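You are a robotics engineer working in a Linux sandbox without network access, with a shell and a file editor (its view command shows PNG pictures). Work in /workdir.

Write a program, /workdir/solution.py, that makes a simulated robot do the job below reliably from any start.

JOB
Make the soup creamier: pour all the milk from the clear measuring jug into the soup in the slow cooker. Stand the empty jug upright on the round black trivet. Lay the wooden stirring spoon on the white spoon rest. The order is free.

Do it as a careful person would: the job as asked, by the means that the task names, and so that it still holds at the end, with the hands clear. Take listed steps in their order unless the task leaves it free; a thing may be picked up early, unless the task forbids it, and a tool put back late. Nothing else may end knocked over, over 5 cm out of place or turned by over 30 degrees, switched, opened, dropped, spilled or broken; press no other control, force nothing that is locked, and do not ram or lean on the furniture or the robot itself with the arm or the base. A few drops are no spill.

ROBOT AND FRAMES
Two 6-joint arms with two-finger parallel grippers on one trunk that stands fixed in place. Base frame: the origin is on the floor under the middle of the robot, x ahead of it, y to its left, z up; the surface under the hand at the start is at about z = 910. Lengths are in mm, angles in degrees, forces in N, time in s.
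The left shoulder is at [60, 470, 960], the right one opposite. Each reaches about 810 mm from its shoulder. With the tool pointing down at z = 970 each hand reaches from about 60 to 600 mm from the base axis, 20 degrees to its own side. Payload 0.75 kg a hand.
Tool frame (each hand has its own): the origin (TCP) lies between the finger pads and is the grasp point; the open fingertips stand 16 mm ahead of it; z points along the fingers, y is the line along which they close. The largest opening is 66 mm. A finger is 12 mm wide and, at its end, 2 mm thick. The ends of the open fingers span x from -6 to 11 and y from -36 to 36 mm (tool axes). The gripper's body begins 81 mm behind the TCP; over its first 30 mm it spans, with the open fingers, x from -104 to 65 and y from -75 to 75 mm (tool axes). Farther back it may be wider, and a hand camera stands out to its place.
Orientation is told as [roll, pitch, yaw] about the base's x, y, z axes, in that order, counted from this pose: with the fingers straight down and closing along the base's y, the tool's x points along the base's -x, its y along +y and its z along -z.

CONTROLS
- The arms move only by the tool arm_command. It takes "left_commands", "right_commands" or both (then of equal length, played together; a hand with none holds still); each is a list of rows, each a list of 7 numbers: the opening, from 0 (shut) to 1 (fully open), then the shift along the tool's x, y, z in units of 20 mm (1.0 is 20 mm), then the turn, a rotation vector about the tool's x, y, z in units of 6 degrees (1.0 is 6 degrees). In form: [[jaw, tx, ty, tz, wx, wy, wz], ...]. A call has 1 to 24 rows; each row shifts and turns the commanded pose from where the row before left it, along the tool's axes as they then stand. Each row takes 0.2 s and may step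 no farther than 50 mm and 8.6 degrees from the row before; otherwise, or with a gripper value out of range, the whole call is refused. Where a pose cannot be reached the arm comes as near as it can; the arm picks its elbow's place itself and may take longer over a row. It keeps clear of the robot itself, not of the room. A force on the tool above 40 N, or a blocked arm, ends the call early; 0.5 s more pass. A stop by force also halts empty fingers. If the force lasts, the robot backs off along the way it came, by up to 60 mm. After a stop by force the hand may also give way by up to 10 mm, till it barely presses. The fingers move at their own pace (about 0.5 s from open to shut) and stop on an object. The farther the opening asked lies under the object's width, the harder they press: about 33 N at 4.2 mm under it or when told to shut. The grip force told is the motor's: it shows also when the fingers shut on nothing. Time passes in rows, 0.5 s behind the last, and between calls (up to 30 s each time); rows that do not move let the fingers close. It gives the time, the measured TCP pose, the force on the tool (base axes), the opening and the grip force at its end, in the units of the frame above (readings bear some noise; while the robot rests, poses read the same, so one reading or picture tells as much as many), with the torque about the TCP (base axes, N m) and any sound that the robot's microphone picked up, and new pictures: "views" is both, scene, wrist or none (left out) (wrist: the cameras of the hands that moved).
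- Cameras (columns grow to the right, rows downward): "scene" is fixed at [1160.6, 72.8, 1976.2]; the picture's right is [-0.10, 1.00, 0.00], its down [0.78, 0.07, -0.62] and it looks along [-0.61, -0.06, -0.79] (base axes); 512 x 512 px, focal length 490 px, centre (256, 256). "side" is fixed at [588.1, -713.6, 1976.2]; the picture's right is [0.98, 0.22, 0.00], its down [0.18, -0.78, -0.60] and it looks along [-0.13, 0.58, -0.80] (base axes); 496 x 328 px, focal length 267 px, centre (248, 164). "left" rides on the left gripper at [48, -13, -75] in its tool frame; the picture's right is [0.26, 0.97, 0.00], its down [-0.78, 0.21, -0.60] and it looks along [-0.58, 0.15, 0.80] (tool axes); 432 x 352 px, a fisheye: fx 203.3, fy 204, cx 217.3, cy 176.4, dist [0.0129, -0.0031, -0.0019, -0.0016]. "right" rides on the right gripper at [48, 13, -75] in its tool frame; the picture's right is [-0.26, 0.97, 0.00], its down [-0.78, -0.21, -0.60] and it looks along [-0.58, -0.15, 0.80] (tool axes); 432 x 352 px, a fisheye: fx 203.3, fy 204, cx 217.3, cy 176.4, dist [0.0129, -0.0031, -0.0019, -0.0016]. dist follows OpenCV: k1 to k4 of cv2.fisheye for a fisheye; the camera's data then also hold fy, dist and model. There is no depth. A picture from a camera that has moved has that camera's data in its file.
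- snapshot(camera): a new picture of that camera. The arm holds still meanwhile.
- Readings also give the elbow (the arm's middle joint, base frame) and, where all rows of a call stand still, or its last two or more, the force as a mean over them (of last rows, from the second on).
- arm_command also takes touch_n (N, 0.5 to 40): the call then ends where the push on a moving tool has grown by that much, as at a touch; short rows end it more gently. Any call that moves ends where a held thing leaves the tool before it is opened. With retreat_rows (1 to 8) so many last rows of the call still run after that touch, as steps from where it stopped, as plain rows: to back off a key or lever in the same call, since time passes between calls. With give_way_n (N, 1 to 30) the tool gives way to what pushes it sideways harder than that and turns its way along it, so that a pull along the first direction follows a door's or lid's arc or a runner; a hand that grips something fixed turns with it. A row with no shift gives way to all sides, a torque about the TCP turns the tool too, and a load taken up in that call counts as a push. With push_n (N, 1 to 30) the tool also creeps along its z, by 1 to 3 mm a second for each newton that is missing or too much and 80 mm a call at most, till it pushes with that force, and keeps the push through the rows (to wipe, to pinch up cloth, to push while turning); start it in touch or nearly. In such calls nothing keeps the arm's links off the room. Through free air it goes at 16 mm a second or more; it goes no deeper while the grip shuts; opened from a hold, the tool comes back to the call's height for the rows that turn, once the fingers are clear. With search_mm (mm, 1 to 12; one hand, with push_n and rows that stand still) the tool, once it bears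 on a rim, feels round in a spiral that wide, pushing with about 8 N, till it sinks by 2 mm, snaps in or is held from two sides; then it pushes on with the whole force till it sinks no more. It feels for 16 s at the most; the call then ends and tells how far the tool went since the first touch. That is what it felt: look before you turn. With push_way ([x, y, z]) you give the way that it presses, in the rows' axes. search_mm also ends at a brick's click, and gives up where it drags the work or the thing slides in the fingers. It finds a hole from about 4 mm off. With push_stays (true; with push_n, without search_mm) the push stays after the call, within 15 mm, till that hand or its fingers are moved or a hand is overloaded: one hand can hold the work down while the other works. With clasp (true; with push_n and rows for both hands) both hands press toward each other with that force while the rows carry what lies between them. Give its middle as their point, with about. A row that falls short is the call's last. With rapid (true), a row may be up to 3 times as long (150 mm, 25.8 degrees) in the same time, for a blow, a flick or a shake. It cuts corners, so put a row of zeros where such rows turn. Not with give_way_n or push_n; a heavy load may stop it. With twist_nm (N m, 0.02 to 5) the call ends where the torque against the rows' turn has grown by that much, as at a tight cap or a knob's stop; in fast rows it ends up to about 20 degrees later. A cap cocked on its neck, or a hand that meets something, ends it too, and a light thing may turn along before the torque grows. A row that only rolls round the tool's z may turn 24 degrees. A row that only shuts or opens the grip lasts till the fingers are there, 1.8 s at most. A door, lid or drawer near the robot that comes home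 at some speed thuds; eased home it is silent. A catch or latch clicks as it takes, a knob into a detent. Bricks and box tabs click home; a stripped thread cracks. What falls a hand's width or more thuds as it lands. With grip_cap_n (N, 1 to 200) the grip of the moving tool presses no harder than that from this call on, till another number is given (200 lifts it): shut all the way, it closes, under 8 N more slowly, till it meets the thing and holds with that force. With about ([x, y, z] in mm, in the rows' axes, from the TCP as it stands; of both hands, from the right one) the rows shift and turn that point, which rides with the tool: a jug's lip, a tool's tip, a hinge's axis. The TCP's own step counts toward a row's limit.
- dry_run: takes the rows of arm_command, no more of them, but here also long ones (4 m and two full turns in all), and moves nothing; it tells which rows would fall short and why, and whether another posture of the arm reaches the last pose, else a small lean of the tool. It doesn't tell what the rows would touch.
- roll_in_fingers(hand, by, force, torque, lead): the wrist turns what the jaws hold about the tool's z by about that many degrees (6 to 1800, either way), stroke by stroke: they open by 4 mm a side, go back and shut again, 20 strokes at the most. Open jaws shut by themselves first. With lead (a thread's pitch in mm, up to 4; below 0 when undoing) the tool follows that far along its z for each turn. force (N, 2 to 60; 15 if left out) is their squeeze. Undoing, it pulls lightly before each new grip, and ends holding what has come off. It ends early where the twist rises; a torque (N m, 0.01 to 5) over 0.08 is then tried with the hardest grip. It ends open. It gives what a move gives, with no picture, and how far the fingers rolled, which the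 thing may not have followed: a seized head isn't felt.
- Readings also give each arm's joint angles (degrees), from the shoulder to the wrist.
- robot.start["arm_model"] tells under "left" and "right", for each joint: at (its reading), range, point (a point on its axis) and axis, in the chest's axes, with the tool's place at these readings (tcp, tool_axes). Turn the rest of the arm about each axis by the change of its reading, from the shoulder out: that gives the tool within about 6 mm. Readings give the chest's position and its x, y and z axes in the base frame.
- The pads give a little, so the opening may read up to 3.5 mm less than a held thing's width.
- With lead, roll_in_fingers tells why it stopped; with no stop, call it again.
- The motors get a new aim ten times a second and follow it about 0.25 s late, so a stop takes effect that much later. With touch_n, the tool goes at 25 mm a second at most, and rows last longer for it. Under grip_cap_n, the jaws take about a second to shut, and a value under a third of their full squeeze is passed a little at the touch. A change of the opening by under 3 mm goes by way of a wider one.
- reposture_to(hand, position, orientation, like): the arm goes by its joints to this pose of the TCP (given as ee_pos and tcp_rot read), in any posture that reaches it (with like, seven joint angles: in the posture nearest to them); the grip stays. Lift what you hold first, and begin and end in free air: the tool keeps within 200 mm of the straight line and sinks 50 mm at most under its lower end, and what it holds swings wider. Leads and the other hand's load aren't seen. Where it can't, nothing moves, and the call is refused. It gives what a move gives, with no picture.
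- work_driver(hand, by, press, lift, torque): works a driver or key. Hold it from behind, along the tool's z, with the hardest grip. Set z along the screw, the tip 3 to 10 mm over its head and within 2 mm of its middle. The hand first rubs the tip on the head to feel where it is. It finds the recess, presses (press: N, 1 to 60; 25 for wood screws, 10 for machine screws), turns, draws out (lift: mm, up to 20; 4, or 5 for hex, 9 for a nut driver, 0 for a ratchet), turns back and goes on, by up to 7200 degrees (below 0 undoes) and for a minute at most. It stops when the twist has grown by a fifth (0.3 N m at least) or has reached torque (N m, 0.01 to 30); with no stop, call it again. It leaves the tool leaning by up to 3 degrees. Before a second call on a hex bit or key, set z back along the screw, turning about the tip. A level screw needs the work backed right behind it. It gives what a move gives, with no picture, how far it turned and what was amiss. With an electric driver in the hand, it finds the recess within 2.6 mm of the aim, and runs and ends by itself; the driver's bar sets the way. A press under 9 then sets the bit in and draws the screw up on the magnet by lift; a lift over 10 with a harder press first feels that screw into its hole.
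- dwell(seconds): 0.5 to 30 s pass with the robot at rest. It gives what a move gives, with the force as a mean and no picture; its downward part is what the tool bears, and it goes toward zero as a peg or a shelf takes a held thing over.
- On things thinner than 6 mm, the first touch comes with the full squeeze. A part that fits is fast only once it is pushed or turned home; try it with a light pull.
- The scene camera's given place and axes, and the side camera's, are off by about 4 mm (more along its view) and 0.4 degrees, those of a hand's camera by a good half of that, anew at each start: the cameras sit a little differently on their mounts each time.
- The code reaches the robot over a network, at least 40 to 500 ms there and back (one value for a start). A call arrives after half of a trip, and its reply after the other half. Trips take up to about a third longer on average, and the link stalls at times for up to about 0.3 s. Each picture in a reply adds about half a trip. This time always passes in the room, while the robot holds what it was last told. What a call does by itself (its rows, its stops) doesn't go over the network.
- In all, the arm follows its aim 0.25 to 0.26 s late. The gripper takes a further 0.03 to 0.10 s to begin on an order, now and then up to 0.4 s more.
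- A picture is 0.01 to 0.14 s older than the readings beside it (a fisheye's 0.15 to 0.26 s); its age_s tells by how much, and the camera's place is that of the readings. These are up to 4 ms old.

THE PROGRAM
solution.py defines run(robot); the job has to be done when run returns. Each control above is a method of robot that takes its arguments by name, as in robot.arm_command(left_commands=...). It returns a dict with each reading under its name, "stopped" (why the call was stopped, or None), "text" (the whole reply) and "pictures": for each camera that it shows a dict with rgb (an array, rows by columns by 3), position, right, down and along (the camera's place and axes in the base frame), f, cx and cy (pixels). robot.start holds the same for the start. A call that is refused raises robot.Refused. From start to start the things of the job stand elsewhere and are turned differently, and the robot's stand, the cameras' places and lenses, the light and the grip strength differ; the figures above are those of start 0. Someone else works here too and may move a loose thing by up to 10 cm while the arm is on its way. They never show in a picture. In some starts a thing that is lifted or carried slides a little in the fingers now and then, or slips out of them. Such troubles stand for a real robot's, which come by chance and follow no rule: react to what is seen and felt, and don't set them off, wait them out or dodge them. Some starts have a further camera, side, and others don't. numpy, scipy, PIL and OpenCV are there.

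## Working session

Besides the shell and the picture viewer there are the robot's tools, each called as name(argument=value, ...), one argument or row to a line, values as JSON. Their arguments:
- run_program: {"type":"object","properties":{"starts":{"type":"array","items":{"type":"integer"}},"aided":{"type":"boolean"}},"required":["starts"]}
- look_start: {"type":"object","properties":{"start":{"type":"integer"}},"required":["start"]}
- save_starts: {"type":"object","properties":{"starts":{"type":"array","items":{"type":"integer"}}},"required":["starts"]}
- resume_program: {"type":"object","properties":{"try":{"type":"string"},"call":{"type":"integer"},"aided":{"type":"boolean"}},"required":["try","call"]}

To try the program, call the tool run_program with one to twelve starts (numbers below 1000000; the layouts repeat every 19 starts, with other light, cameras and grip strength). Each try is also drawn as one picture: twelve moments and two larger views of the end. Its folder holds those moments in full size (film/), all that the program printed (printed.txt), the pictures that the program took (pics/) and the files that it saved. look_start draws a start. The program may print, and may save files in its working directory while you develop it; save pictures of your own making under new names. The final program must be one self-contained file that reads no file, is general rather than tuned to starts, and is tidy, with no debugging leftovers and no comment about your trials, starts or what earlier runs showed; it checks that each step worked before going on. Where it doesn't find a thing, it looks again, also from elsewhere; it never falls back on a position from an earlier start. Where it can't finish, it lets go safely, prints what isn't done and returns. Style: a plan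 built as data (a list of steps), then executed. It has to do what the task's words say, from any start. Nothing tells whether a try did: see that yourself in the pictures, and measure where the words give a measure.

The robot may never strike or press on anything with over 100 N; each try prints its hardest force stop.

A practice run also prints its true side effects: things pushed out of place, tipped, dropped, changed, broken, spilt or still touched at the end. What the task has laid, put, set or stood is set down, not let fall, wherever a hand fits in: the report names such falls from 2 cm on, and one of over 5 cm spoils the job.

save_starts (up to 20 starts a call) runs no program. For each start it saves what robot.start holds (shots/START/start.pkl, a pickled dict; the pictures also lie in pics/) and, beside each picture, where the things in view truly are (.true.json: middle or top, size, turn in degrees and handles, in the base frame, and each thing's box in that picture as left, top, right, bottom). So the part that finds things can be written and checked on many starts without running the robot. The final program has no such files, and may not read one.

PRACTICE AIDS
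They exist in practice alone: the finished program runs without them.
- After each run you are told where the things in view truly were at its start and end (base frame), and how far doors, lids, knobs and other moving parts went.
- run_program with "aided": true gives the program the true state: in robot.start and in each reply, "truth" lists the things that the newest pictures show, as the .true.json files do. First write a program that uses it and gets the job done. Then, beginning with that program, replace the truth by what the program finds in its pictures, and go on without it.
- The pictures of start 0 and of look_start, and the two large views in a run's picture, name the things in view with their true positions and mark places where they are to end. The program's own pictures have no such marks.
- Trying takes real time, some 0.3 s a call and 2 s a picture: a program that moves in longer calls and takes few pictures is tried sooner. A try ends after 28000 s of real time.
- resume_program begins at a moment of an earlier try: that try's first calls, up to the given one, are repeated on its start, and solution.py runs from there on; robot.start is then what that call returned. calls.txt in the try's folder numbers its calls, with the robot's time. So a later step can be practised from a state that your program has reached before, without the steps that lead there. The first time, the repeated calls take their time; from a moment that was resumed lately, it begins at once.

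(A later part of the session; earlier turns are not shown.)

run_program(
  starts=[1,3,5,9,16,8],
  aided=true,
)

```text
start 1: the program ran to its end; ended at 248 s after 184 calls; force stops 0; side effects: none; picture: runs/014_start1/film.png
truly, at the start (base frame, mm): measuring jug middle [430.0, 215.0, 983.0], turned 90.0 degrees; stoneware crock middle [700.0, 300.0, 1055.0], turned 76.0 degrees; trivet middle [470.0, -30.0, 920.0], turned 90.0 degrees; wooden spoon middle [449.0, -300.0, 917.0], turned 90.0 degrees; spoon rest middle [595.0, -327.0, 925.0], turned -89.0 degrees; pepper shaker middle [410.0, -530.0, 954.0], turned 130.0 degrees; potato chunk middle [633.0, 361.0, 1093.0], turned 76.0 degrees; slow cooker cord middle [398.0, 395.0, 822.0]; carrot piece middle [624.0, 323.0, 1093.0], turned 76.0 degrees; potato chunk middle [643.0, 399.0, 1072.0], turned 76.0 degrees; potato chunk middle [642.0, 361.0, 1072.0], turned 76.0 degrees; beef crumble middle [650.0, 363.0, 1094.0], turned 76.0 degrees; beef chunk middle [647.0, 395.0, 1041.0], turned 76.0 degrees; striped soup bowl middle [525.0, -675.0, 934.0], turned 90.0 degrees; potato chunk middle [639.0, 325.0, 1072.0], turned 76.0 degrees; carrot piece middle [653.0, 335.0, 1094.0], turned 76.0 degrees
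truly, at the end (base frame, mm): measuring jug middle [478.0, -31.0, 1001.0], turned 67.0 degrees; stoneware crock middle [700.0, 300.0, 1055.0], turned 76.0 degrees; trivet middle [470.0, -30.0, 920.0], turned 90.0 degrees; wooden spoon middle [591.0, -314.0, 932.0], turned -88.0 degrees; spoon rest middle [596.0, -328.0, 925.0], turned -92.0 degrees; pepper shaker middle [410.0, -530.0, 954.0], turned 130.0 degrees; potato chunk middle [633.0, 361.0, 1093.0], turned 76.0 degrees; slow cooker cord middle [398.0, 395.0, 822.0]; carrot piece middle [624.0, 323.0, 1093.0], turned 76.0 degrees; potato chunk middle [643.0, 399.0, 1072.0], turned 76.0 degrees; potato chunk middle [642.0, 361.0, 1072.0], turned 76.0 degrees; beef crumble middle [650.0, 363.0, 1094.0], turned 76.0 degrees; striped soup bowl middle [525.0, -675.0, 934.0], turned 90.0 degrees; beef chunk middle [647.0, 395.0, 1041.0], turned 76.0 degrees; potato chunk middle [639.0, 325.0, 1072.0], turned 76.0 degrees; potato chunk middle [646.0, 313.0, 1094.0], turned 76.0 degrees
truly, parts that move: left lid clip turns from 90 (shut) to 16 (open) degrees: 16 at the start, 16 to 16 on the way, 16 at the end
   MOVED measuring jug [471.0, -21.0, 1005.0] 68.0 -> [478.0, -31.0, 1001.0] 67.0 t 225.2
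Done: lay the spoon on the spoon rest.
Done: pour the milk into the soup and stand the jug on the trivet.

start 3: the program ran to its end; ended at 274 s after 167 calls; force stops 0; side effects: none; picture: runs/014_start3/film.png
truly, at the start (base frame, mm): measuring jug middle [330.0, 215.0, 983.0], turned 90.0 degrees; stoneware crock middle [600.0, 300.0, 1055.0], turned 76.0 degrees; trivet middle [370.0, -30.0, 920.0], turned 90.0 degrees; wooden spoon middle [349.0, -300.0, 917.0], turned 90.0 degrees; spoon rest middle [484.0, -317.0, 925.0], turned -90.0 degrees; pepper shaker middle [310.0, -530.0, 954.0], turned 130.0 degrees; carrot piece middle [540.0, 401.0, 1094.0], turned 76.0 degrees; potato chunk middle [533.0, 361.0, 1093.0], turned 76.0 degrees; potato chunk middle [543.0, 399.0, 1072.0], turned 76.0 degrees; carrot piece middle [524.0, 323.0, 1093.0], turned 76.0 degrees; potato chunk middle [542.0, 361.0, 1072.0], turned 76.0 degrees; beef crumble middle [550.0, 363.0, 1094.0], turned 76.0 degrees; melting cheese piece middle [576.0, 398.0, 1097.0], turned 76.0 degrees; potato chunk middle [539.0, 325.0, 1072.0], turned 76.0 degrees; carrot piece middle [553.0, 335.0, 1094.0], turned 76.0 degrees; potato chunk middle [547.0, 313.0, 1094.0], turned 76.0 degrees
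truly, at the end (base frame, mm): measuring jug middle [377.0, -13.0, 1001.0], turned 64.0 degrees; stoneware crock middle [600.0, 300.0, 1055.0], turned 76.0 degrees; trivet middle [370.0, -30.0, 920.0], turned 90.0 degrees; wooden spoon middle [487.0, -296.0, 931.0], turned -90.0 degrees; spoon rest middle [483.0, -316.0, 925.0], turned -90.0 degrees; pepper shaker middle [310.0, -530.0, 954.0], turned 130.0 degrees; carrot piece middle [540.0, 401.0, 1094.0], turned 76.0 degrees; potato chunk middle [533.0, 361.0, 1093.0], turned 76.0 degrees; potato chunk middle [543.0, 399.0, 1072.0], turned 76.0 degrees; carrot piece middle [524.0, 323.0, 1093.0], turned 76.0 degrees; potato chunk middle [542.0, 361.0, 1072.0], turned 76.0 degrees; beef crumble middle [550.0, 363.0, 1094.0], turned 76.0 degrees; melting cheese piece middle [576.0, 398.0, 1097.0], turned 76.0 degrees; potato chunk middle [539.0, 325.0, 1072.0], turned 76.0 degrees; carrot piece middle [553.0, 335.0, 1094.0], turned 76.0 degrees; potato chunk middle [546.0, 313.0, 1094.0], turned 76.0 degrees
truly, parts that move: left lid clip turns from 90 (shut) to 16 (open) degrees: 16 at the start, 16 to 16 on the way, 16 at the end; right lid clip turns from 90 (shut) to 16 (open) degrees: 16 at the start, 16 to 16 on the way, 16 at the end
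Done: lay the spoon on the spoon rest.
Done: pour the milk into the soup and stand the jug on the trivet.

start 5: the program ran to its end; ended at 240 s after 185 calls; force stops 0; side effects: none; picture: runs/014_start5/film.png
truly, at the start (base frame, mm): measuring jug middle [337.0, 74.0, 983.0], turned -87.0 degrees; stoneware crock middle [600.0, 200.0, 1055.0], turned 76.0 degrees; trivet middle [370.0, -130.0, 920.0], turned 90.0 degrees; wooden spoon middle [329.0, -405.0, 917.0], turned 80.0 degrees; spoon rest middle [488.0, -404.0, 925.0], turned -95.0 degrees; pepper shaker middle [310.0, -630.0, 954.0], turned 130.0 degrees; carrot piece middle [540.0, 301.0, 1094.0], turned 76.0 degrees; potato chunk middle [543.0, 299.0, 1072.0], turned 76.0 degrees; potato chunk middle [533.0, 261.0, 1093.0], turned 76.0 degrees; potato chunk middle [542.0, 261.0, 1072.0], turned 76.0 degrees; melting cheese piece middle [576.0, 298.0, 1097.0], turned 76.0 degrees; beef crumble middle [550.0, 263.0, 1094.0], turned 76.0 degrees; carrot piece middle [524.0, 223.0, 1093.0], turned 76.0 degrees; potato chunk middle [541.0, 261.0, 1040.0], turned 76.0 degrees; potato chunk middle [603.0, 316.0, 1100.0], turned 76.0 degrees; potato chunk middle [580.0, 288.0, 1071.0], turned 76.0 degrees
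truly, at the end (base frame, mm): measuring jug middle [359.0, -137.0, 1001.0], turned 178.0 degrees; stoneware crock middle [600.0, 200.0, 1055.0], turned 76.0 degrees; trivet middle [370.0, -130.0, 920.0], turned 90.0 degrees; wooden spoon middle [493.0, -391.0, 932.0], turned -95.0 degrees; spoon rest middle [485.0, -403.0, 925.0], turned -95.0 degrees; pepper shaker middle [310.0, -630.0, 954.0], turned 130.0 degrees; carrot piece middle [540.0, 301.0, 1094.0], turned 76.0 degrees; potato chunk middle [543.0, 299.0, 1072.0], turned 76.0 degrees; potato chunk middle [533.0, 261.0, 1093.0], turned 76.0 degrees; potato chunk middle [542.0, 261.0, 1072.0], turned 76.0 degrees; melting cheese piece middle [576.0, 298.0, 1097.0], turned 76.0 degrees; beef crumble middle [550.0, 263.0, 1094.0], turned 76.0 degrees; carrot piece middle [524.0, 223.0, 1093.0], turned 76.0 degrees; potato chunk middle [541.0, 261.0, 1040.0], turned 76.0 degrees; potato chunk middle [603.0, 316.0, 1100.0], turned 76.0 degrees; potato chunk middle [580.0, 288.0, 1071.0], turned 76.0 degrees
truly, parts that move: left lid clip turns from 90 (shut) to 16 (open) degrees: 16 at the start, 16 to 16 on the way, 16 at the end
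Done: lay the spoon on the spoon rest.
Done: pour the milk into the soup and stand the jug on the trivet.

start 9: the program ran to its end; ended at 344 s after 226 calls; force stops 1, the hardest at 40 N; side effects: none; picture: runs/014_start9/film.png
truly, at the start (base frame, mm): measuring jug middle [380.0, 215.0, 983.0], turned 90.0 degrees; stoneware crock middle [650.0, 300.0, 1055.0], turned 76.0 degrees; trivet middle [420.0, -30.0, 920.0], turned 90.0 degrees; wooden spoon middle [349.0, -322.0, 916.0], turned -91.0 degrees; spoon rest middle [517.0, -318.0, 925.0], turned 81.0 degrees; pepper shaker middle [360.0, -530.0, 954.0], turned 130.0 degrees; carrot piece middle [590.0, 401.0, 1094.0], turned 76.0 degrees; potato chunk middle [583.0, 361.0, 1093.0], turned 76.0 degrees; potato chunk middle [593.0, 399.0, 1072.0], turned 76.0 degrees; carrot piece middle [574.0, 323.0, 1093.0], turned 76.0 degrees; potato chunk middle [592.0, 361.0, 1072.0], turned 76.0 degrees; beef crumble middle [600.0, 363.0, 1094.0], turned 76.0 degrees; potato chunk middle [591.0, 361.0, 1040.0], turned 76.0 degrees; potato chunk middle [589.0, 325.0, 1072.0], turned 76.0 degrees; carrot piece middle [603.0, 335.0, 1094.0], turned 76.0 degrees; melting cheese piece middle [626.0, 398.0, 1097.0], turned 76.0 degrees
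truly, at the end (base frame, mm): measuring jug middle [428.0, -27.0, 1001.0], turned 70.0 degrees; stoneware crock middle [650.0, 300.0, 1055.0], turned 76.0 degrees; trivet middle [420.0, -31.0, 920.0], turned 90.0 degrees; wooden spoon middle [514.0, -334.0, 931.0], turned 82.0 degrees; spoon rest middle [518.0, -318.0, 925.0], turned 81.0 degrees; pepper shaker middle [360.0, -530.0, 954.0], turned 130.0 degrees; carrot piece middle [590.0, 401.0, 1094.0], turned 76.0 degrees; potato chunk middle [583.0, 361.0, 1093.0], turned 76.0 degrees; potato chunk middle [593.0, 399.0, 1072.0], turned 76.0 degrees; carrot piece middle [574.0, 323.0, 1093.0], turned 76.0 degrees; potato chunk middle [592.0, 361.0, 1072.0], turned 76.0 degrees; beef crumble middle [600.0, 363.0, 1094.0], turned 76.0 degrees; potato chunk middle [591.0, 361.0, 1040.0], turned 76.0 degrees; potato chunk middle [589.0, 325.0, 1072.0], turned 76.0 degrees; carrot piece middle [603.0, 335.0, 1094.0], turned 76.0 degrees; melting cheese piece middle [626.0, 398.0, 1097.0], turned 76.0 degrees
truly, parts that move: left lid clip turns from 90 (shut) to 16 (open) degrees: 16 at the start, 16 to 16 on the way, 16 at the end; right lid clip turns from 90 (shut) to 16 (open) degrees: 16 at the start, 16 to 16 on the way, 16 at the end
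pick up spoon: the right arm did not get there: stopped in row 1 (right hand): the force on the tool passed its limit at 40 N (the readings are from after the stop); the 
   MOVED measuring jug [427.0, -15.0, 1004.0] 72.0 -> [428.0, -27.0, 1001.0] 70.0 t 319.1
Done: lay the spoon on the spoon rest.
Done: pour the milk into the soup and stand the jug on the trivet.

start 16: the program ran to its end; ended at 231 s after 172 calls; force stops 0; side effects: none; picture: runs/014_start16/film.png
truly, at the start (base frame, mm): measuring jug middle [330.0, 215.0, 983.0], turned 90.0 degrees; stoneware crock middle [600.0, 300.0, 1055.0], turned 76.0 degrees; trivet middle [370.0, -30.0, 920.0], turned 90.0 degrees; wooden spoon middle [313.0, -299.0, 916.0], turned 87.0 degrees; spoon rest middle [468.0, -280.0, 925.0], turned 90.0 degrees; pepper shaker middle [310.0, -530.0, 954.0], turned 130.0 degrees; potato chunk middle [533.0, 361.0, 1093.0], turned 76.0 degrees; potato chunk middle [543.0, 399.0, 1072.0], turned 76.0 degrees; carrot piece middle [524.0, 323.0, 1093.0], turned 76.0 degrees; beef crumble middle [550.0, 363.0, 1094.0], turned 76.0 degrees; melting cheese piece middle [576.0, 398.0, 1097.0], turned 76.0 degrees; potato chunk middle [539.0, 325.0, 1072.0], turned 76.0 degrees; carrot piece middle [553.0, 335.0, 1094.0], turned 76.0 degrees; potato chunk middle [547.0, 313.0, 1094.0], turned 76.0 degrees; beef chunk middle [538.0, 326.0, 1044.0], turned 76.0 degrees; potato chunk middle [580.0, 388.0, 1071.0], turned 76.0 degrees
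truly, at the end (base frame, mm): measuring jug middle [378.0, -25.0, 1001.0], turned 62.0 degrees; stoneware crock middle [600.0, 300.0, 1055.0], turned 76.0 degrees; trivet middle [370.0, -30.0, 920.0], turned 90.0 degrees; wooden spoon middle [468.0, -299.0, 932.0], turned 89.0 degrees; spoon rest middle [464.0, -282.0, 925.0], turned 92.0 degrees; pepper shaker middle [310.0, -530.0, 954.0], turned 130.0 degrees; potato chunk middle [533.0, 361.0, 1093.0], turned 76.0 degrees; potato chunk middle [543.0, 399.0, 1072.0], turned 76.0 degrees; beef crumble middle [550.0, 363.0, 1094.0], turned 76.0 degrees; potato chunk middle [539.0, 325.0, 1072.0], turned 76.0 degrees; potato chunk middle [546.0, 313.0, 1094.0], turned 76.0 degrees; beef chunk middle [538.0, 326.0, 1044.0], turned 76.0 degrees; potato chunk middle [586.0, 378.0, 1099.0], turned 76.0 degrees; potato chunk middle [603.0, 416.0, 1100.0], turned 76.0 degrees; potato chunk middle [540.0, 324.0, 1010.0], turned 76.0 degrees; potato chunk middle [586.0, 348.0, 1069.0], turned 76.0 degrees
truly, parts that move: left lid clip turns from 90 (shut) to 16 (open) degrees: 16 at the start, 16 to 16 on the way, 16 at the end; right lid clip turns from 90 (shut) to 16 (open) degrees: 16 at the start, 16 to 16 on the way, 16 at the end
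Done: lay the spoon on the spoon rest.
Done: pour the milk into the soup and stand the jug on the trivet.

start 8: the program ran to its end; ended at 255 s after 174 calls; force stops 0; side effects: none; picture: runs/014_start8/film.png
truly, at the start (base frame, mm): measuring jug middle [348.0, 94.0, 983.0], turned -90.0 degrees; stoneware crock middle [600.0, 200.0, 1055.0], turned 76.0 degrees; trivet middle [370.0, -130.0, 920.0], turned 90.0 degrees; wooden spoon middle [315.0, -404.0, 916.0], turned 93.0 degrees; spoon rest middle [473.0, -446.0, 925.0], turned -78.0 degrees; pepper shaker middle [310.0, -630.0, 954.0], turned 130.0 degrees; potato chunk middle [543.0, 299.0, 1072.0], turned 76.0 degrees; potato chunk middle [533.0, 261.0, 1093.0], turned 76.0 degrees; potato chunk middle [542.0, 261.0, 1072.0], turned 76.0 degrees; melting cheese piece middle [576.0, 298.0, 1097.0], turned 76.0 degrees; beef crumble middle [550.0, 263.0, 1094.0], turned 76.0 degrees; potato chunk middle [541.0, 261.0, 1040.0], turned 76.0 degrees; carrot piece middle [524.0, 223.0, 1093.0], turned 76.0 degrees; potato chunk middle [603.0, 316.0, 1100.0], turned 76.0 degrees; potato chunk middle [580.0, 288.0, 1071.0], turned 76.0 degrees; potato chunk middle [586.0, 278.0, 1099.0], turned 76.0 degrees
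truly, at the end (base frame, mm): measuring jug middle [354.0, -131.0, 1001.0], turned 175.0 degrees; stoneware crock middle [600.0, 200.0, 1055.0], turned 76.0 degrees; trivet middle [370.0, -130.0, 920.0], turned 90.0 degrees; wooden spoon middle [470.0, -427.0, 932.0], turned -78.0 degrees; spoon rest middle [472.0, -446.0, 925.0], turned -77.0 degrees; pepper shaker middle [310.0, -630.0, 954.0], turned 130.0 degrees; potato chunk middle [543.0, 299.0, 1072.0], turned 76.0 degrees; potato chunk middle [533.0, 261.0, 1093.0], turned 76.0 degrees; potato chunk middle [542.0, 261.0, 1072.0], turned 76.0 degrees; melting cheese piece middle [576.0, 298.0, 1097.0], turned 76.0 degrees; beef crumble middle [550.0, 263.0, 1094.0], turned 76.0 degrees; potato chunk middle [541.0, 261.0, 1040.0], turned 76.0 degrees; carrot piece middle [524.0, 223.0, 1093.0], turned 76.0 degrees; potato chunk middle [603.0, 316.0, 1100.0], turned 76.0 degrees; potato chunk middle [580.0, 288.0, 1071.0], turned 76.0 degrees; potato chunk middle [586.0, 278.0, 1099.0], turned 76.0 degrees
truly, parts that move: left lid clip turns from 90 (shut) to 16 (open) degrees: 16 at the start, 16 to 16 on the way, 16 at the end
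Done: lay the spoon on the spoon rest.
Done: pour the milk into the soup and stand the jug on the trivet.
```

```bash
cd /workdir && cut -c1-250 runs/014_start9/log.txt | sed -n '1,/== lay_spoon/p' | grep -v "lower t" | cut -c1-200; for s in 1 9; do cut -c1-250 runs/014_start$s/log.txt | sed -n '/== stand_jug/,/== check_jug/p' | grep -v "search\|spot" | sed 's/q \[.*\]  true/true/' | awk 'NR<8 || /released|true .*z/ {a[n++]=$0} END{for(i=0;i<n;i++) if(i<7||i>n-12) print a[i]}' | cut -c1-200; done
```

```text
== measure_rest
   #1 scene search spoon rest [ 517.9 -311.5  907.8   82.8    0.1   -0.1] merit 0.98 fit 0.98 shown 1.00 col 0.96 true [ 517. -318.  925.] yaw 81.0 tilt 11 z [901.0, 948.0]
   #2 side search spoon rest [ 517.8 -316.9  908.2   82.1    0.3   -0.1] merit 0.87 fit 0.87 shown 1.00 col 0.97 true [ 517. -318.  925.] yaw 81.0 tilt 11 z [901.0, 948.0]
   right move t 6 [ 429.4 -313.7 1141.6] err [-3.  -2.2 -1.1] F [-12.7, -7.5, -9.7] w 66.1 q [27. -2. 79. -9. 86. 26.]   
   #3 right spot spoon rest [ 515.8 -311.9  900.    78.7   -1.8   -2.7] merit 0.87 fit 0.87 shown 1.00 col 0.97 true [ 517. -318.  925.] yaw 81.0 tilt 11 z [901.0, 948.0]
   right move t 12 [ 484.7 -288.9 1052.1] err [-1.9  0.4 -0.9] F [-19.6, -7.3, -7.8] w 66.1 q [ 23.  21.  62.  -1.  97. 124.]   
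   #4 right track spoon rest [ 515.2 -308.5  904.9   80.6    0.6   -0. ] merit 0.94 fit 0.94 shown 0.80 col 0.95 true [ 517. -318.  925.] yaw 81.0 tilt 11 z [901.0, 948.0]
   right move t 16 [ 516.4 -303.5  977.1] err [0.6 1.8 4.2] F [5.1, 2.1, 6.9] w 66.1 q [ 20.  26.  69.   0.  84. 119.]   
   #5 right track spoon rest [ 517.3 -310.6  903.2   80.7    1.5   -1.6] merit 0.86 fit 0.86 shown 0.80 col 0.92 true [ 517. -318.  925.] yaw 81.0 tilt 11 z [901.0, 948.0]
   right move t 21 [ 438.8 -306.3 1072.8] err [  3.6   0.8 -15.9] F [-1.5, -1.5, -10.1] w 66.1 q [ 23.  12.  72.   0.  98. 123.]   
   #6 scene search spoon rest [ 517.9 -311.5  907.9   82.8    0.1   -0.1] merit 0.98 fit 0.98 shown 1.00 col 0.96 true [ 517. -318.  925.] yaw 81.0 tilt 11 z [901.0, 948.0]
   #7 side search spoon rest [ 517.7 -317.   908.1   82.2    0.3   -0.1] merit 0.87 fit 0.87 shown 1.00 col 0.97 true [ 517. -318.  925.] yaw 81.0 tilt 11 z [901.0, 948.0]
== pick_up_spoon
   #8 scene search wooden spoon [ 347.9 -322.8  913.2  -90.6   -0.2    0.1] merit 0.79 fit 0.79 shown 1.00 col 0.66 true [ 349. -322.  916.] yaw -91.0 tilt 1 z [910.0, 922.0]
   #9 side search wooden spoon [ 350.2 -323.7  911.1  -90.9   -0.1    0. ] merit 0.92 fit 0.92 shown 1.00 col 0.90 true [ 349. -322.  916.] yaw -91.0 tilt 1 z [910.0, 922.0]
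   right move t 31 [ 266.8 -321.5 1143.8] err [ 2.1  2.2 -2.2] F [9.0, 6.8, 10.4] w 66.1 q [ 47. -27. 102. -15.  92.  45.]   
   #10 right spot wooden spoon [ 343.  -316.1  907.7  -92.9   -3.5    1.5] merit 0.93 fit 0.93 shown 1.00 col 0.90 true [ 349. -322.  916.] yaw -91.0 tilt 1 z [910.0, 922.0]
   right move t 37 [ 336.  -387.5 1044. ] err [-3.4 -0.4 -0.7] F [-11.7, -3.0, -9.2] w 42.2 q [ 17. -13. 108.  -0.  86. -70.]   
   #11 right track wooden spoon [ 348.9 -316.5  916.5  -91.5   -1.5    2.2] merit 0.98 fit 0.98 shown 1.00 col 0.92 true [ 349. -322.  916.] yaw -91.0 tilt 1 z [910.0, 922.0]
   right move t 42 [ 350.6 -352.9  974. ] err [ 0.6 -1.8  4.6] F [3.0, -0.2, 7.6] w 42.2 q [ 22.  -5. 112.  -1.  74. -66.]   
   #12 right track wooden spoon [ 349.5 -315.6  912.7  -91.7   -1.     2.8] merit 0.93 fit 0.93 shown 0.83 col 0.90 true [ 349. -322.  916.] yaw -91.0 tilt 1 z [910.0, 922.0]
   #13 right track wooden spoon [ 350.7 -316.8  911.6  -92.    -0.6   -0.3] merit 0.95 fit 0.95 shown 0.79 col 0.87 true [ 349. -322.  916.] yaw -91.0 tilt 1 z [910.0, 922.0]
   right move t 65 [ 348.3 -351.5  927.1] err [0. 0. 0.] F [4.6, 2.8, 1.8] w 28.7 q [ 22.  -4. 121.  -0.  61. -66.] stopped in row 1 (right hand): the force on the tool passed its limit at 40 N (the r
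   right grasped t 65 [ 348.3 -351.5  927.1] err [0. 0. 0.] F [4.6, 2.8, 1.8] w 28.7 q [ 22.  -4. 121.  -0.  61. -66.] stopped in row 1 (right hand): the force on the tool passed its limit at 40 N (th
pick up spoon: the right arm did not get there: stopped in row 1 (right hand): the force on the tool passed its limit at 40 N (the readings are from after the stop); the commanded pose is now the meas
== draw_back
   right move t 69 [ 343.6 -352.9 1007.6] err [-1.7 -0.2 -9.4] F [0.2, 1.2, -9.7] w 35.3 q [ 22.  -9. 110.   0.  79. -66.]   
   right move t 72 [ 302.4 -468.9 1152.6] err [ 2.   0.8 -5.5] F [-1.6, 0.3, -10.1] w 65.4 q [  0. -18.  91.   0. 109.  -0.]   
== measure_rest
   #14 scene search spoon rest [ 518.2 -311.1  908.2   82.7    0.    -0.1] merit 0.98 fit 0.98 shown 1.00 col 0.96 true [ 517. -318.  925.] yaw 81.0 tilt 11 z [901.0, 948.0]
   #15 side search spoon rest [ 517.7 -317.4  907.9   82.2    0.3   -0.1] merit 0.87 fit 0.87 shown 1.00 col 0.97 true [ 517. -318.  925.] yaw 81.0 tilt 11 z [901.0, 948.0]
   right move t 78 [ 429.  -313.6 1140.7] err [-3.7 -2.5 -2.4] F [-12.9, -7.6, -10.5] w 65.4 q [27. -2. 79. -9. 86. 27.]   
   #16 right spot spoon rest [ 514.4 -312.8  901.8   78.8   -1.6   -2. ] merit 0.82 fit 0.82 shown 1.00 col 0.96 true [ 517. -318.  925.] yaw 81.0 tilt 11 z [901.0, 948.0]
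   right move t 85 [ 483.4 -290.5 1053.7] err [-1.7 -0.3 -1.1] F [-19.8, -7.1, -9.9] w 65.4 q [ 23.  21.  62.   0.  97. 124.]   
   #17 right track spoon rest [ 515.3 -308.6  905.    80.6    0.6   -0.3] merit 0.92 fit 0.92 shown 0.75 col 0.95 true [ 517. -318.  925.] yaw 81.0 tilt 11 z [901.0, 948.0]
   right move t 89 [ 515.2 -303.7  976.6] err [-0.5  1.7  3.6] F [4.3, 2.4, 6.8] w 65.4 q [ 20.  26.  70.   0.  84. 120.]   
   #18 right track spoon rest [ 517.5 -309.1  904.5   80.9    1.7   -2.8] merit 0.91 fit 0.91 shown 0.80 col 0.91 true [ 517. -318.  925.] yaw 81.0 tilt 11 z [901.0, 948.0]
   right move t 94 [ 440.5 -308.  1073.7] err [  4.4  -1.  -15.8] F [-1.6, -2.2, -10.4] w 65.4 q [ 23.  12.  72.   1.  98. 122.]   
   #19 scene search spoon rest [ 518.2 -311.2  908.3   82.7    0.    -0.1] merit 0.98 fit 0.98 shown 1.00 col 0.96 true [ 517. -318.  925.] yaw 81.0 tilt 11 z [901.0, 948.0]
   #20 side search spoon rest [ 517.7 -317.   908.1   82.2    0.3   -0.1] merit 0.87 fit 0.87 shown 1.00 col 0.97 true [ 517. -318.  925.] yaw 81.0 tilt 11 z [901.0, 948.0]
== pick_up_spoon
   #21 scene search wooden spoon [ 346.6 -322.3  912.6  -90.5   -0.2    0.1] merit 0.81 fit 0.81 shown 1.00 col 0.64 true [ 348. -322.  916.] yaw -91.0 tilt 3 z [908.0, 923.0]
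   #22 side search wooden spoon [ 349.6 -322.2  911.8  -90.8   -0.1    0. ] merit 0.91 fit 0.91 shown 1.00 col 0.89 true [ 348. -322.  916.] yaw -91.0 tilt 3 z [908.0, 923.0]
   right move t 104 [ 266.8 -319.9 1146.1] err [ 2.7  2.3 -0.7] F [9.5, 7.7, 9.6] w 65.4 q [ 47. -27. 101. -14.  92.  46.]   
   #23 right spot wooden spoon [ 342.3 -314.9  908.   -93.2   -4.3   -1.1] merit 0.97 fit 0.97 shown 1.00 col 0.89 true [ 348. -322.  916.] yaw -91.0 tilt 3 z [908.0, 923.0]
   right move t 110 [ 334.9 -385.8 1045.9] err [-3.4  0.   0.9] F [-9.5, -1.2, -5.1] w 41.5 q [ 17. -13. 107.   0.  86. -70.]   
   #24 right track wooden spoon [ 347.5 -315.8  916.8  -91.5   -1.6    1.6] merit 0.98 fit 0.98 shown 1.00 col 0.94 true [ 348. -322.  916.] yaw -91.0 tilt 3 z [908.0, 923.0]
   right move t 116 [ 348.2 -351.4  974.7] err [ 0.1 -1.   4.9] F [3.1, -0.1, 6.9] w 41.5 q [ 23.  -5. 113.  -1.  74. -65.]   
   #25 right track wooden spoon [ 348.3 -315.8  913.2  -91.7   -1.2    1.3] merit 0.93 fit 0.93 shown 0.83 col 0.90 true [ 348. -322.  916.] yaw -91.0 tilt 3 z [908.0, 923.0]
   #26 right track wooden spoon [ 349.6 -316.9  912.5  -92.    -0.8   -1.7] merit 0.96 fit 0.96 shown 0.79 col 0.89 true [ 348. -322.  916.] yaw -91.0 tilt 3 z [908.0, 923.0]
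   right grasped t 140 [ 347.2 -350.4  926.7] err [0.6 0.4 3.9] F [-1.8, -0.7, 6.0] w 22.3 q [ 23.  -4. 121.   0.  62. -66.]  true [ 348. -322.  916.] yaw -91.0 tilt 3 z [908.0, 923.0] 
   right move t 143 [ 343.8 -351.5 1032.5] err [ -0.7   0.3 -10.3] F [-0.7, 0.3, -10.9] w 22.3 q [ 23.  -9. 105.   0.  85. -66.]  true [ 345. -324. 1021.] yaw -91.0 tilt 1 z [1012.0, 1030.0] 
== lay_spoon
== stand_jug
   right move t 182 [ 381.2 -213.2 1222.9] err [-1.1 -3.2 -4.6] F [-11.2, -7.4, -12.4] w 66.1 q [ 28.  -7.  74.  22.  80. -34.]   
   left move t 192 [ 514.3   36.4 1071.5] err [ 0.2 -2.3 -1.5] F [0.4, -3.4, 4.2] w 8.0 true [ 483.   -58.1 1042. ] yaw 69.0 tilt 8 z [956.0, 1129.0] 
   #32 right track measuring jug (empty) [496.7 -64.9 949.4  67.1   1.   -6. ] merit 0.60 fit 0.60 shown 1.00 col 1.00 true [ 483.   -56.1 1038. ] yaw 69.0 tilt 7 z [952.0, 1123.0]
   #33 right track measuring jug (empty) [474.9 -48.  971.   66.8  -5.   -1.3] merit 0.50 fit 0.50 shown 1.00 col 1.00 true [ 467.   -31.1 1057. ] yaw 69.0 tilt 3 z [981.0, 1133.0]
   lower to 1022.5
   left lower t 206 [ 501.9   64.5 1080.5] err [  3.8  -3.  -18.8] F [4.8, -5.2, -1.4] w 8.0 true [ 468.   -32.1 1061. ] yaw 69.0 tilt 3 z [984.0, 1138.0] 
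   left lower t 218 [ 500.8   65.9 1039.4] err [ 2.7 -1.6  0.1] F [2.3, -0.5, 5.3] w 8.0 true [ 464.8  -33.  1022. ] yaw 68.0 tilt 5 z [942.0, 1103.0] 
   left lower t 219 [ 501.2   65.2 1035.3] err [ 3.1 -2.3 -0. ] F [2.2, -1.6, 4.5] w 8.0 true [ 465.8  -33.  1018. ] yaw 68.0 tilt 5 z [938.0, 1099.0] 
   left lower t 220 [ 501.    66.4 1030.9] err [ 2.9 -1.1 -0.4] F [2.3, -0.5, 5.5] w 8.0 true [ 464.8  -33.  1014. ] yaw 68.0 tilt 5 z [933.0, 1094.0] 
   left lower t 220 [ 501.1   65.9 1026.9] err [ 3.  -1.6 -0.4] F [2.1, 0.1, 4.0] w 8.0 true [ 464.8  -33.  1010. ] yaw 68.0 tilt 5 z [929.0, 1090.0] 
   left lower t 221 [ 501.5   65.6 1022.5] err [ 3.4 -1.9 -0.8] F [2.5, -0.6, 4.7] w 8.0 true [ 465.8  -34.  1005. ] yaw 68.0 tilt 5 z [925.0, 1086.0] 
   left lower t 222 [ 501.3   65.1 1021.2] err [ 3.2 -2.4  1.9] F [1.1, -1.8, 6.1] w 8.0 true [ 465.8  -34.  1005. ] yaw 68.0 tilt 6 z [923.0, 1086.0] 
   left lower t 223 [ 502.2   65.2 1020.3] err [ 4.1 -2.3  5. ] F [1.6, -1.0, 7.4] w 8.0 true [ 464.8  -34.  1005. ] yaw 68.0 tilt 6 z [923.0, 1087.0] 
   left lower t 224 [ 502.3   66.  1019.3] err [ 4.2 -1.5 -0. ] F [3.4, -1.3, 4.2] w 8.0 true [ 465.8  -34.  1005. ] yaw 68.0 tilt 6 z [922.0, 1087.0] 
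   left released t 225 [ 502.3   66.3 1018.9] err [ 4.2 -1.2 -0.4] F [1.6, -0.1, 4.3] w 38.0 q [  51.   20.   99. -114.   29.  134.]   
      true [ 465.8  -34.  1005. ] yaw 68.0 tilt 6 z [922.0, 1087.0]
      true [ 472.5  -43.9 1001. ] yaw 67.0 tilt 0 z [929.0, 1074.0]
== stand_jug
   right move t 271 [ 331.8 -220.1 1225.5] err [-2.9 -4.5 -3.2] F [-8.4, -7.3, -12.1] w 66.0 q [ 32. -15.  82.  20.  79. -30.]   
   left move t 282 [ 456.8   57.2 1072.9] err [-1.6 -2.2 -0.1] F [-0.3, -4.2, 4.1] w 8.2 true [ 447.7  -14.3 1043. ] yaw 72.0 tilt 4 z [965.0, 1122.0] 
   #45 right track measuring jug (empty) [449.3  -8.8 969.3  71.    1.2  -3. ] merit 0.60 fit 0.60 shown 1.00 col 1.00 true [ 448.7  -12.3 1042. ] yaw 72.0 tilt 4 z [964.0, 1120.0]
   #46 right track measuring jug (empty) [413.  -30.6 979.9  71.5  -0.8   1.4] merit 0.54 fit 0.54 shown 1.00 col 1.00 true [ 417.7  -31.3 1052. ] yaw 72.0 tilt 2 z [976.0, 1128.0]
   lower to 1029.1
   left lower t 296 [ 429.9   41.4 1080.9] err [  0.2  -4.6 -19.2] F [3.0, -8.1, -4.1] w 8.2 true [ 418.7  -32.3 1055. ] yaw 72.0 tilt 2 z [979.0, 1132.0] 
   left lower t 311 [ 429.5   44.  1040.4] err [-0.2 -2.   0.3] F [2.2, -2.1, 5.6] w 8.2 true [ 419.7  -29.3 1019. ] yaw 72.0 tilt 5 z [939.0, 1100.0] 
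   left lower t 312 [ 429.1   44.1 1036.1] err [-0.6 -1.9  0. ] F [2.2, -4.0, 5.2] w 8.2 true [ 419.7  -29.3 1015. ] yaw 72.0 tilt 5 z [935.0, 1096.0] 
   left lower t 312 [ 429.7   43.3 1032.1] err [-0.  -2.7  0. ] F [1.4, -3.1, 5.4] w 8.2 true [ 420.7  -30.3 1012. ] yaw 72.0 tilt 5 z [931.0, 1092.0] 
   left lower t 314 [ 429.8   43.2 1028.4] err [ 0.1 -2.8  0.3] F [2.3, -3.0, 4.4] w 8.2 true [ 420.7  -30.3 1008. ] yaw 72.0 tilt 5 z [927.0, 1089.0] 
   left lower t 314 [ 430.    43.3 1024.5] err [ 0.3 -2.7  0.4] F [1.0, -3.6, 5.7] w 8.2 true [ 420.7  -30.3 1004. ] yaw 72.0 tilt 5 z [923.0, 1085.0] 
   left lower t 315 [ 430.6   44.1 1023.3] err [ 0.9 -1.9  3.2] F [1.1, -2.6, 6.3] w 8.2 true [ 421.7  -29.3 1004. ] yaw 72.0 tilt 5 z [922.0, 1087.0] 
   left lower t 316 [ 431.6   44.4 1022.2] err [ 1.9 -1.6  6.1] F [2.7, -2.0, 8.1] w 8.2 true [ 421.4  -29.2 1005. ] yaw 71.0 tilt 6 z [922.0, 1088.0] 
   left lower t 317 [ 431.7   45.1 1021.2] err [ 2.  -0.9  1.1] F [1.0, -0.1, 3.0] w 8.2 true [ 422.7  -28.3 1004. ] yaw 72.0 tilt 6 z [921.0, 1088.0] 
   left released t 319 [ 431.6   45.5 1020.1] err [ 1.9 -0.5  0. ] F [0.7, 0.5, 3.3] w 37.3 q [  60.   16.  106. -110.   35.  130.]   
      true [ 422.7  -28.3 1004. ] yaw 72.0 tilt 6 z [921.0, 1088.0]
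      true [ 423.2  -40.2 1001. ] yaw 70.0 tilt 0 z [929.0, 1074.0]
```

```bash
cd /workdir && cut -c1-250 runs/014_start9/log.txt | sed -n '/#12 /,/#13 /p' | cut -c1-140; echo; cut -c1-250 runs/014_start9/log.txt | sed -n '/#25 /,/#26 /p' | tail -6 | cut -c1-140; OMP_NUM_THREADS=1 python3 dev/ov.py 014_start9 13 26 46 5; grep -h "grasped" runs/014*/log.txt | cut -c1-120; for s in 1 3 5 8 9 16; do grep -A2 "left released" runs/014_start$s/log.txt | tail -2 | tr '\n' ' '; echo; done
```

```text
   #12 right track wooden spoon [ 349.5 -315.6  912.7  -91.7   -1.     2.8] merit 0.93 fit 0.93 shown 0.83 col 0.90 true [ 349. -322.  916.]
   lower to 926.7
   right lower t 50 [ 349.  -351.5  963. ] err [ 1.2 -0.5 -2.4] F [9.6, 4.5, 4.7] w 42.2 q [ 22.  -6. 116.  -0.  70. -66.]   
   right lower t 51 [ 349.3 -351.6  960.6] err [ 1.5 -0.6 -0.8] F [7.9, 4.7, 4.6] w 42.2 q [ 22.  -6. 116.  -0.  69. -66.]   
   right lower t 52 [ 349.3 -351.4  958. ] err [ 1.5 -0.4  0.6] F [4.9, 2.9, 5.7] w 42.2 q [ 22.  -6. 117.  -0.  68. -66.]   
   right lower t 53 [ 349.  -351.7  955.7] err [ 1.2 -0.7  2.3] F [5.4, 2.3, 6.3] w 42.2 q [ 22.  -6. 117.  -0.  67. -66.]   
   right lower t 54 [ 349.6 -351.3  953.2] err [ 1.8 -0.3  3.8] F [2.3, 2.2, 8.0] w 42.2 q [ 22.  -6. 118.  -0.  66. -66.]   
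   right lower t 55 [ 349.2 -351.6  948.8] err [ 1.4 -0.6  3.4] F [1.3, 1.3, 7.6] w 42.2 q [ 22.  -6. 118.  -0.  66. -66.]   
   right lower t 56 [ 349.2 -351.6  945.2] err [ 1.4 -0.6  3.8] F [2.0, 1.4, 7.3] w 42.2 q [ 22.  -5. 119.  -0.  65. -66.]   
   right lower t 56 [ 349.2 -351.8  941.3] err [ 1.4 -0.8  3.9] F [3.1, 0.6, 7.8] w 42.2 q [ 22.  -5. 119.  -0.  64. -66.]   
   right lower t 58 [ 349.2 -351.7  936.8] err [ 1.4 -0.7  3.4] F [1.7, 2.3, 7.3] w 42.2 q [ 22.  -5. 120.  -0.  63. -66.]   
   right lower t 58 [ 349.1 -351.7  933.3] err [ 1.3 -0.7  3.9] F [2.4, 2.1, 7.4] w 42.2 q [ 22.  -4. 120.  -0.  62. -66.]   
   right lower t 60 [ 349.6 -351.6  929.2] err [ 1.8 -0.6  3.8] F [2.0, 1.6, 8.0] w 42.2 q [ 22.  -4. 121.  -0.  62. -66.]   
   right lower t 60 [ 349.8 -351.7  927.2] err [ 2.  -0.7  5.8] F [3.9, 1.6, 14.3] w 42.4 q [ 22.  -4. 121.  -0.  61. -66.]   
   right lower t 61 [ 350.3 -351.9  927.2] err [ 2.5 -0.9  9.8] F [2.9, 1.6, 27.6] w 42.9 q [ 22.  -4. 121.  -0.  61. -66.]   
   right lower t 62 [ 350.1 -351.9  927.2] err [ 2.3 -0.9  5.8] F [-0.1, -0.9, 15.3] w 42.4 q [ 22.  -4. 121.  -0.  61. -66.]   
   #13 right track wooden spoon [ 350.7 -316.8  911.6  -92.    -0.6   -0.3] merit 0.95 fit 0.95 shown 0.79 col 0.87 true [ 349. -322.  916.]

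   right lower t 132 [ 347.5 -350.8  936.4] err [0.9 0.  5.6] F [3.3, 0.7, 8.4] w 41.5 q [ 22.  -5. 120.   0.  63. -66.]   
   right lower t 133 [ 347.6 -350.7  932.5] err [1.  0.1 5.7] F [2.6, 1.0, 8.1] w 41.5 q [ 22.  -4. 120.   0.  63. -66.]   
   right lower t 134 [ 347.7 -350.7  928.6] err [1.1 0.1 5.8] F [3.0, 0.4, 6.9] w 41.5 q [ 22.  -4. 121.   0.  62. -66.]   
   right lower t 135 [ 348.2 -350.6  926.9] err [1.6 0.2 8.1] F [4.1, -0.5, 19.8] w 41.8 q [ 22.  -4. 121.  -0.  61. -66.]   
   right lower t 136 [ 348.1 -350.6  926.9] err [1.5 0.2 4.1] F [2.5, -0.1, 10.8] w 41.9 q [ 22.  -4. 121.  -0.  62. -66.]   
   #26 right track wooden spoon [ 349.6 -316.9  912.5  -92.    -0.8   -1.7] merit 0.96 fit 0.96 shown 0.79 col 0.89 true [ 348. -322.  916.]
   right grasped t 61 [ 450.4 -273.2  925.9] err [2.1 0.2 5.4] F [5.0, 1.7, 10.0] w 22.2 q [ 27.  18.  92.   0.  68. 117
   left grasped t 136 [ 428.3  306.1 1000.6] err [0.8 0.7 0.3] F [-7.4, 2.9, -0.5] w 8.5 q [  44.   -6.  139. -107.   47
   right grasped t 56 [ 321.4 -265.4  927.4] err [4.4 1.  6. ] F [1.4, -0.1, 8.2] w 22.4 q [ 38.  -0. 117.  -0.  62. 129
   left grasped t 120 [ 329.5  290.5 1005.4] err [ 0.3  1.8 -0.2] F [-5.2, 3.8, 1.6] w 8.3 q [ 66. -16. 148. -93.  62. 1
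   right grasped t 66 [ 355.6 -266.2  928.1] err [3.6 0.7 6.4] F [3.2, 1.5, 9.4] w 22.3 q [ 35.   4. 110.  -0.  64. 127.
   left grasped t 150 [ 331.5  300.4 1002.9] err [ 0.   1.4 -0.9] F [-2.9, 8.0, 2.3] w 8.0 q [ 65. -16. 149. -93.  62. 1
   right grasped t 56 [ 339.9 -370.6  927.6] err [ 4.8 -0.3  8. ] F [6.4, 0.6, 13.7] w 22.8 q [ 20.  -8. 125.  -0.  60. 
   left grasped t 131 [ 345.3  -12.7 1019. ] err [ -0.5  -1.3 -14.4] F [-0.7, 6.0, -0.3] w 5.6 q [ 80.  35.  77. -81.  7
   right grasped t 59 [ 313.4 -368.3  927.6] err [1.7 0.8 3.8] F [-2.8, -2.0, 4.9] w 22.1 q [ 22. -10. 128.  -0.  62. 11
   left grasped t 144 [358.7  35.3 993.7] err [  2.1   1.3 -12.2] F [1.9, -6.9, -0.1] w 9.0 q [ 76.  28.  90. -77.  72. 
   right grasped t 65 [ 348.3 -351.5  927.1] err [0. 0. 0.] F [4.6, 2.8, 1.8] w 28.7 q [ 22.  -4. 121.  -0.  61. -66.] s
   right grasped t 140 [ 347.2 -350.4  926.7] err [0.6 0.4 3.9] F [-1.8, -0.7, 6.0] w 22.3 q [ 23.  -4. 121.   0.  62. -
   left grasped t 220 [ 373.5  269.8 1007.4] err [-1.5  0.8 -2.2] F [-2.6, 1.2, -1.5] w 9.1 q [  58.  -10.  143. -104.  
      true [ 465.8  -34.  1005. ] yaw 68.0 tilt 6 z [922.0, 1087.0]       true [ 472.5  -43.9 1001. ] yaw 67.0 tilt 0 z [929.0, 1074.0] 
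      true [ 369.9  -24.6 1002. ] yaw 64.0 tilt 2 z [927.0, 1077.0]       true [ 370.9  -25.6 1001. ] yaw 64.0 tilt 0 z [929.0, 1074.0] 
      true [ 373.  -136.5 1002. ] yaw 178.0 tilt 2 z [926.0, 1077.0]       true [ 374.  -136.5 1001. ] yaw 178.0 tilt 0 z [928.0, 1075.0] 
      true [ 366.9 -132.2 1002. ] yaw 175.0 tilt 1 z [927.0, 1076.0]       true [ 367.9 -132.2 1001. ] yaw 175.0 tilt 1 z [928.0, 1075.0] 
      true [ 422.7  -28.3 1004. ] yaw 72.0 tilt 6 z [921.0, 1088.0]       true [ 423.2  -40.2 1001. ] yaw 70.0 tilt 0 z [929.0, 1074.0] 
      true [ 368.6  -30.5 1004. ] yaw 63.0 tilt 4 z [924.0, 1084.0]       true [ 371.4  -37.4 1001. ] yaw 62.0 tilt 0 z [929.0, 1074.0] 
```

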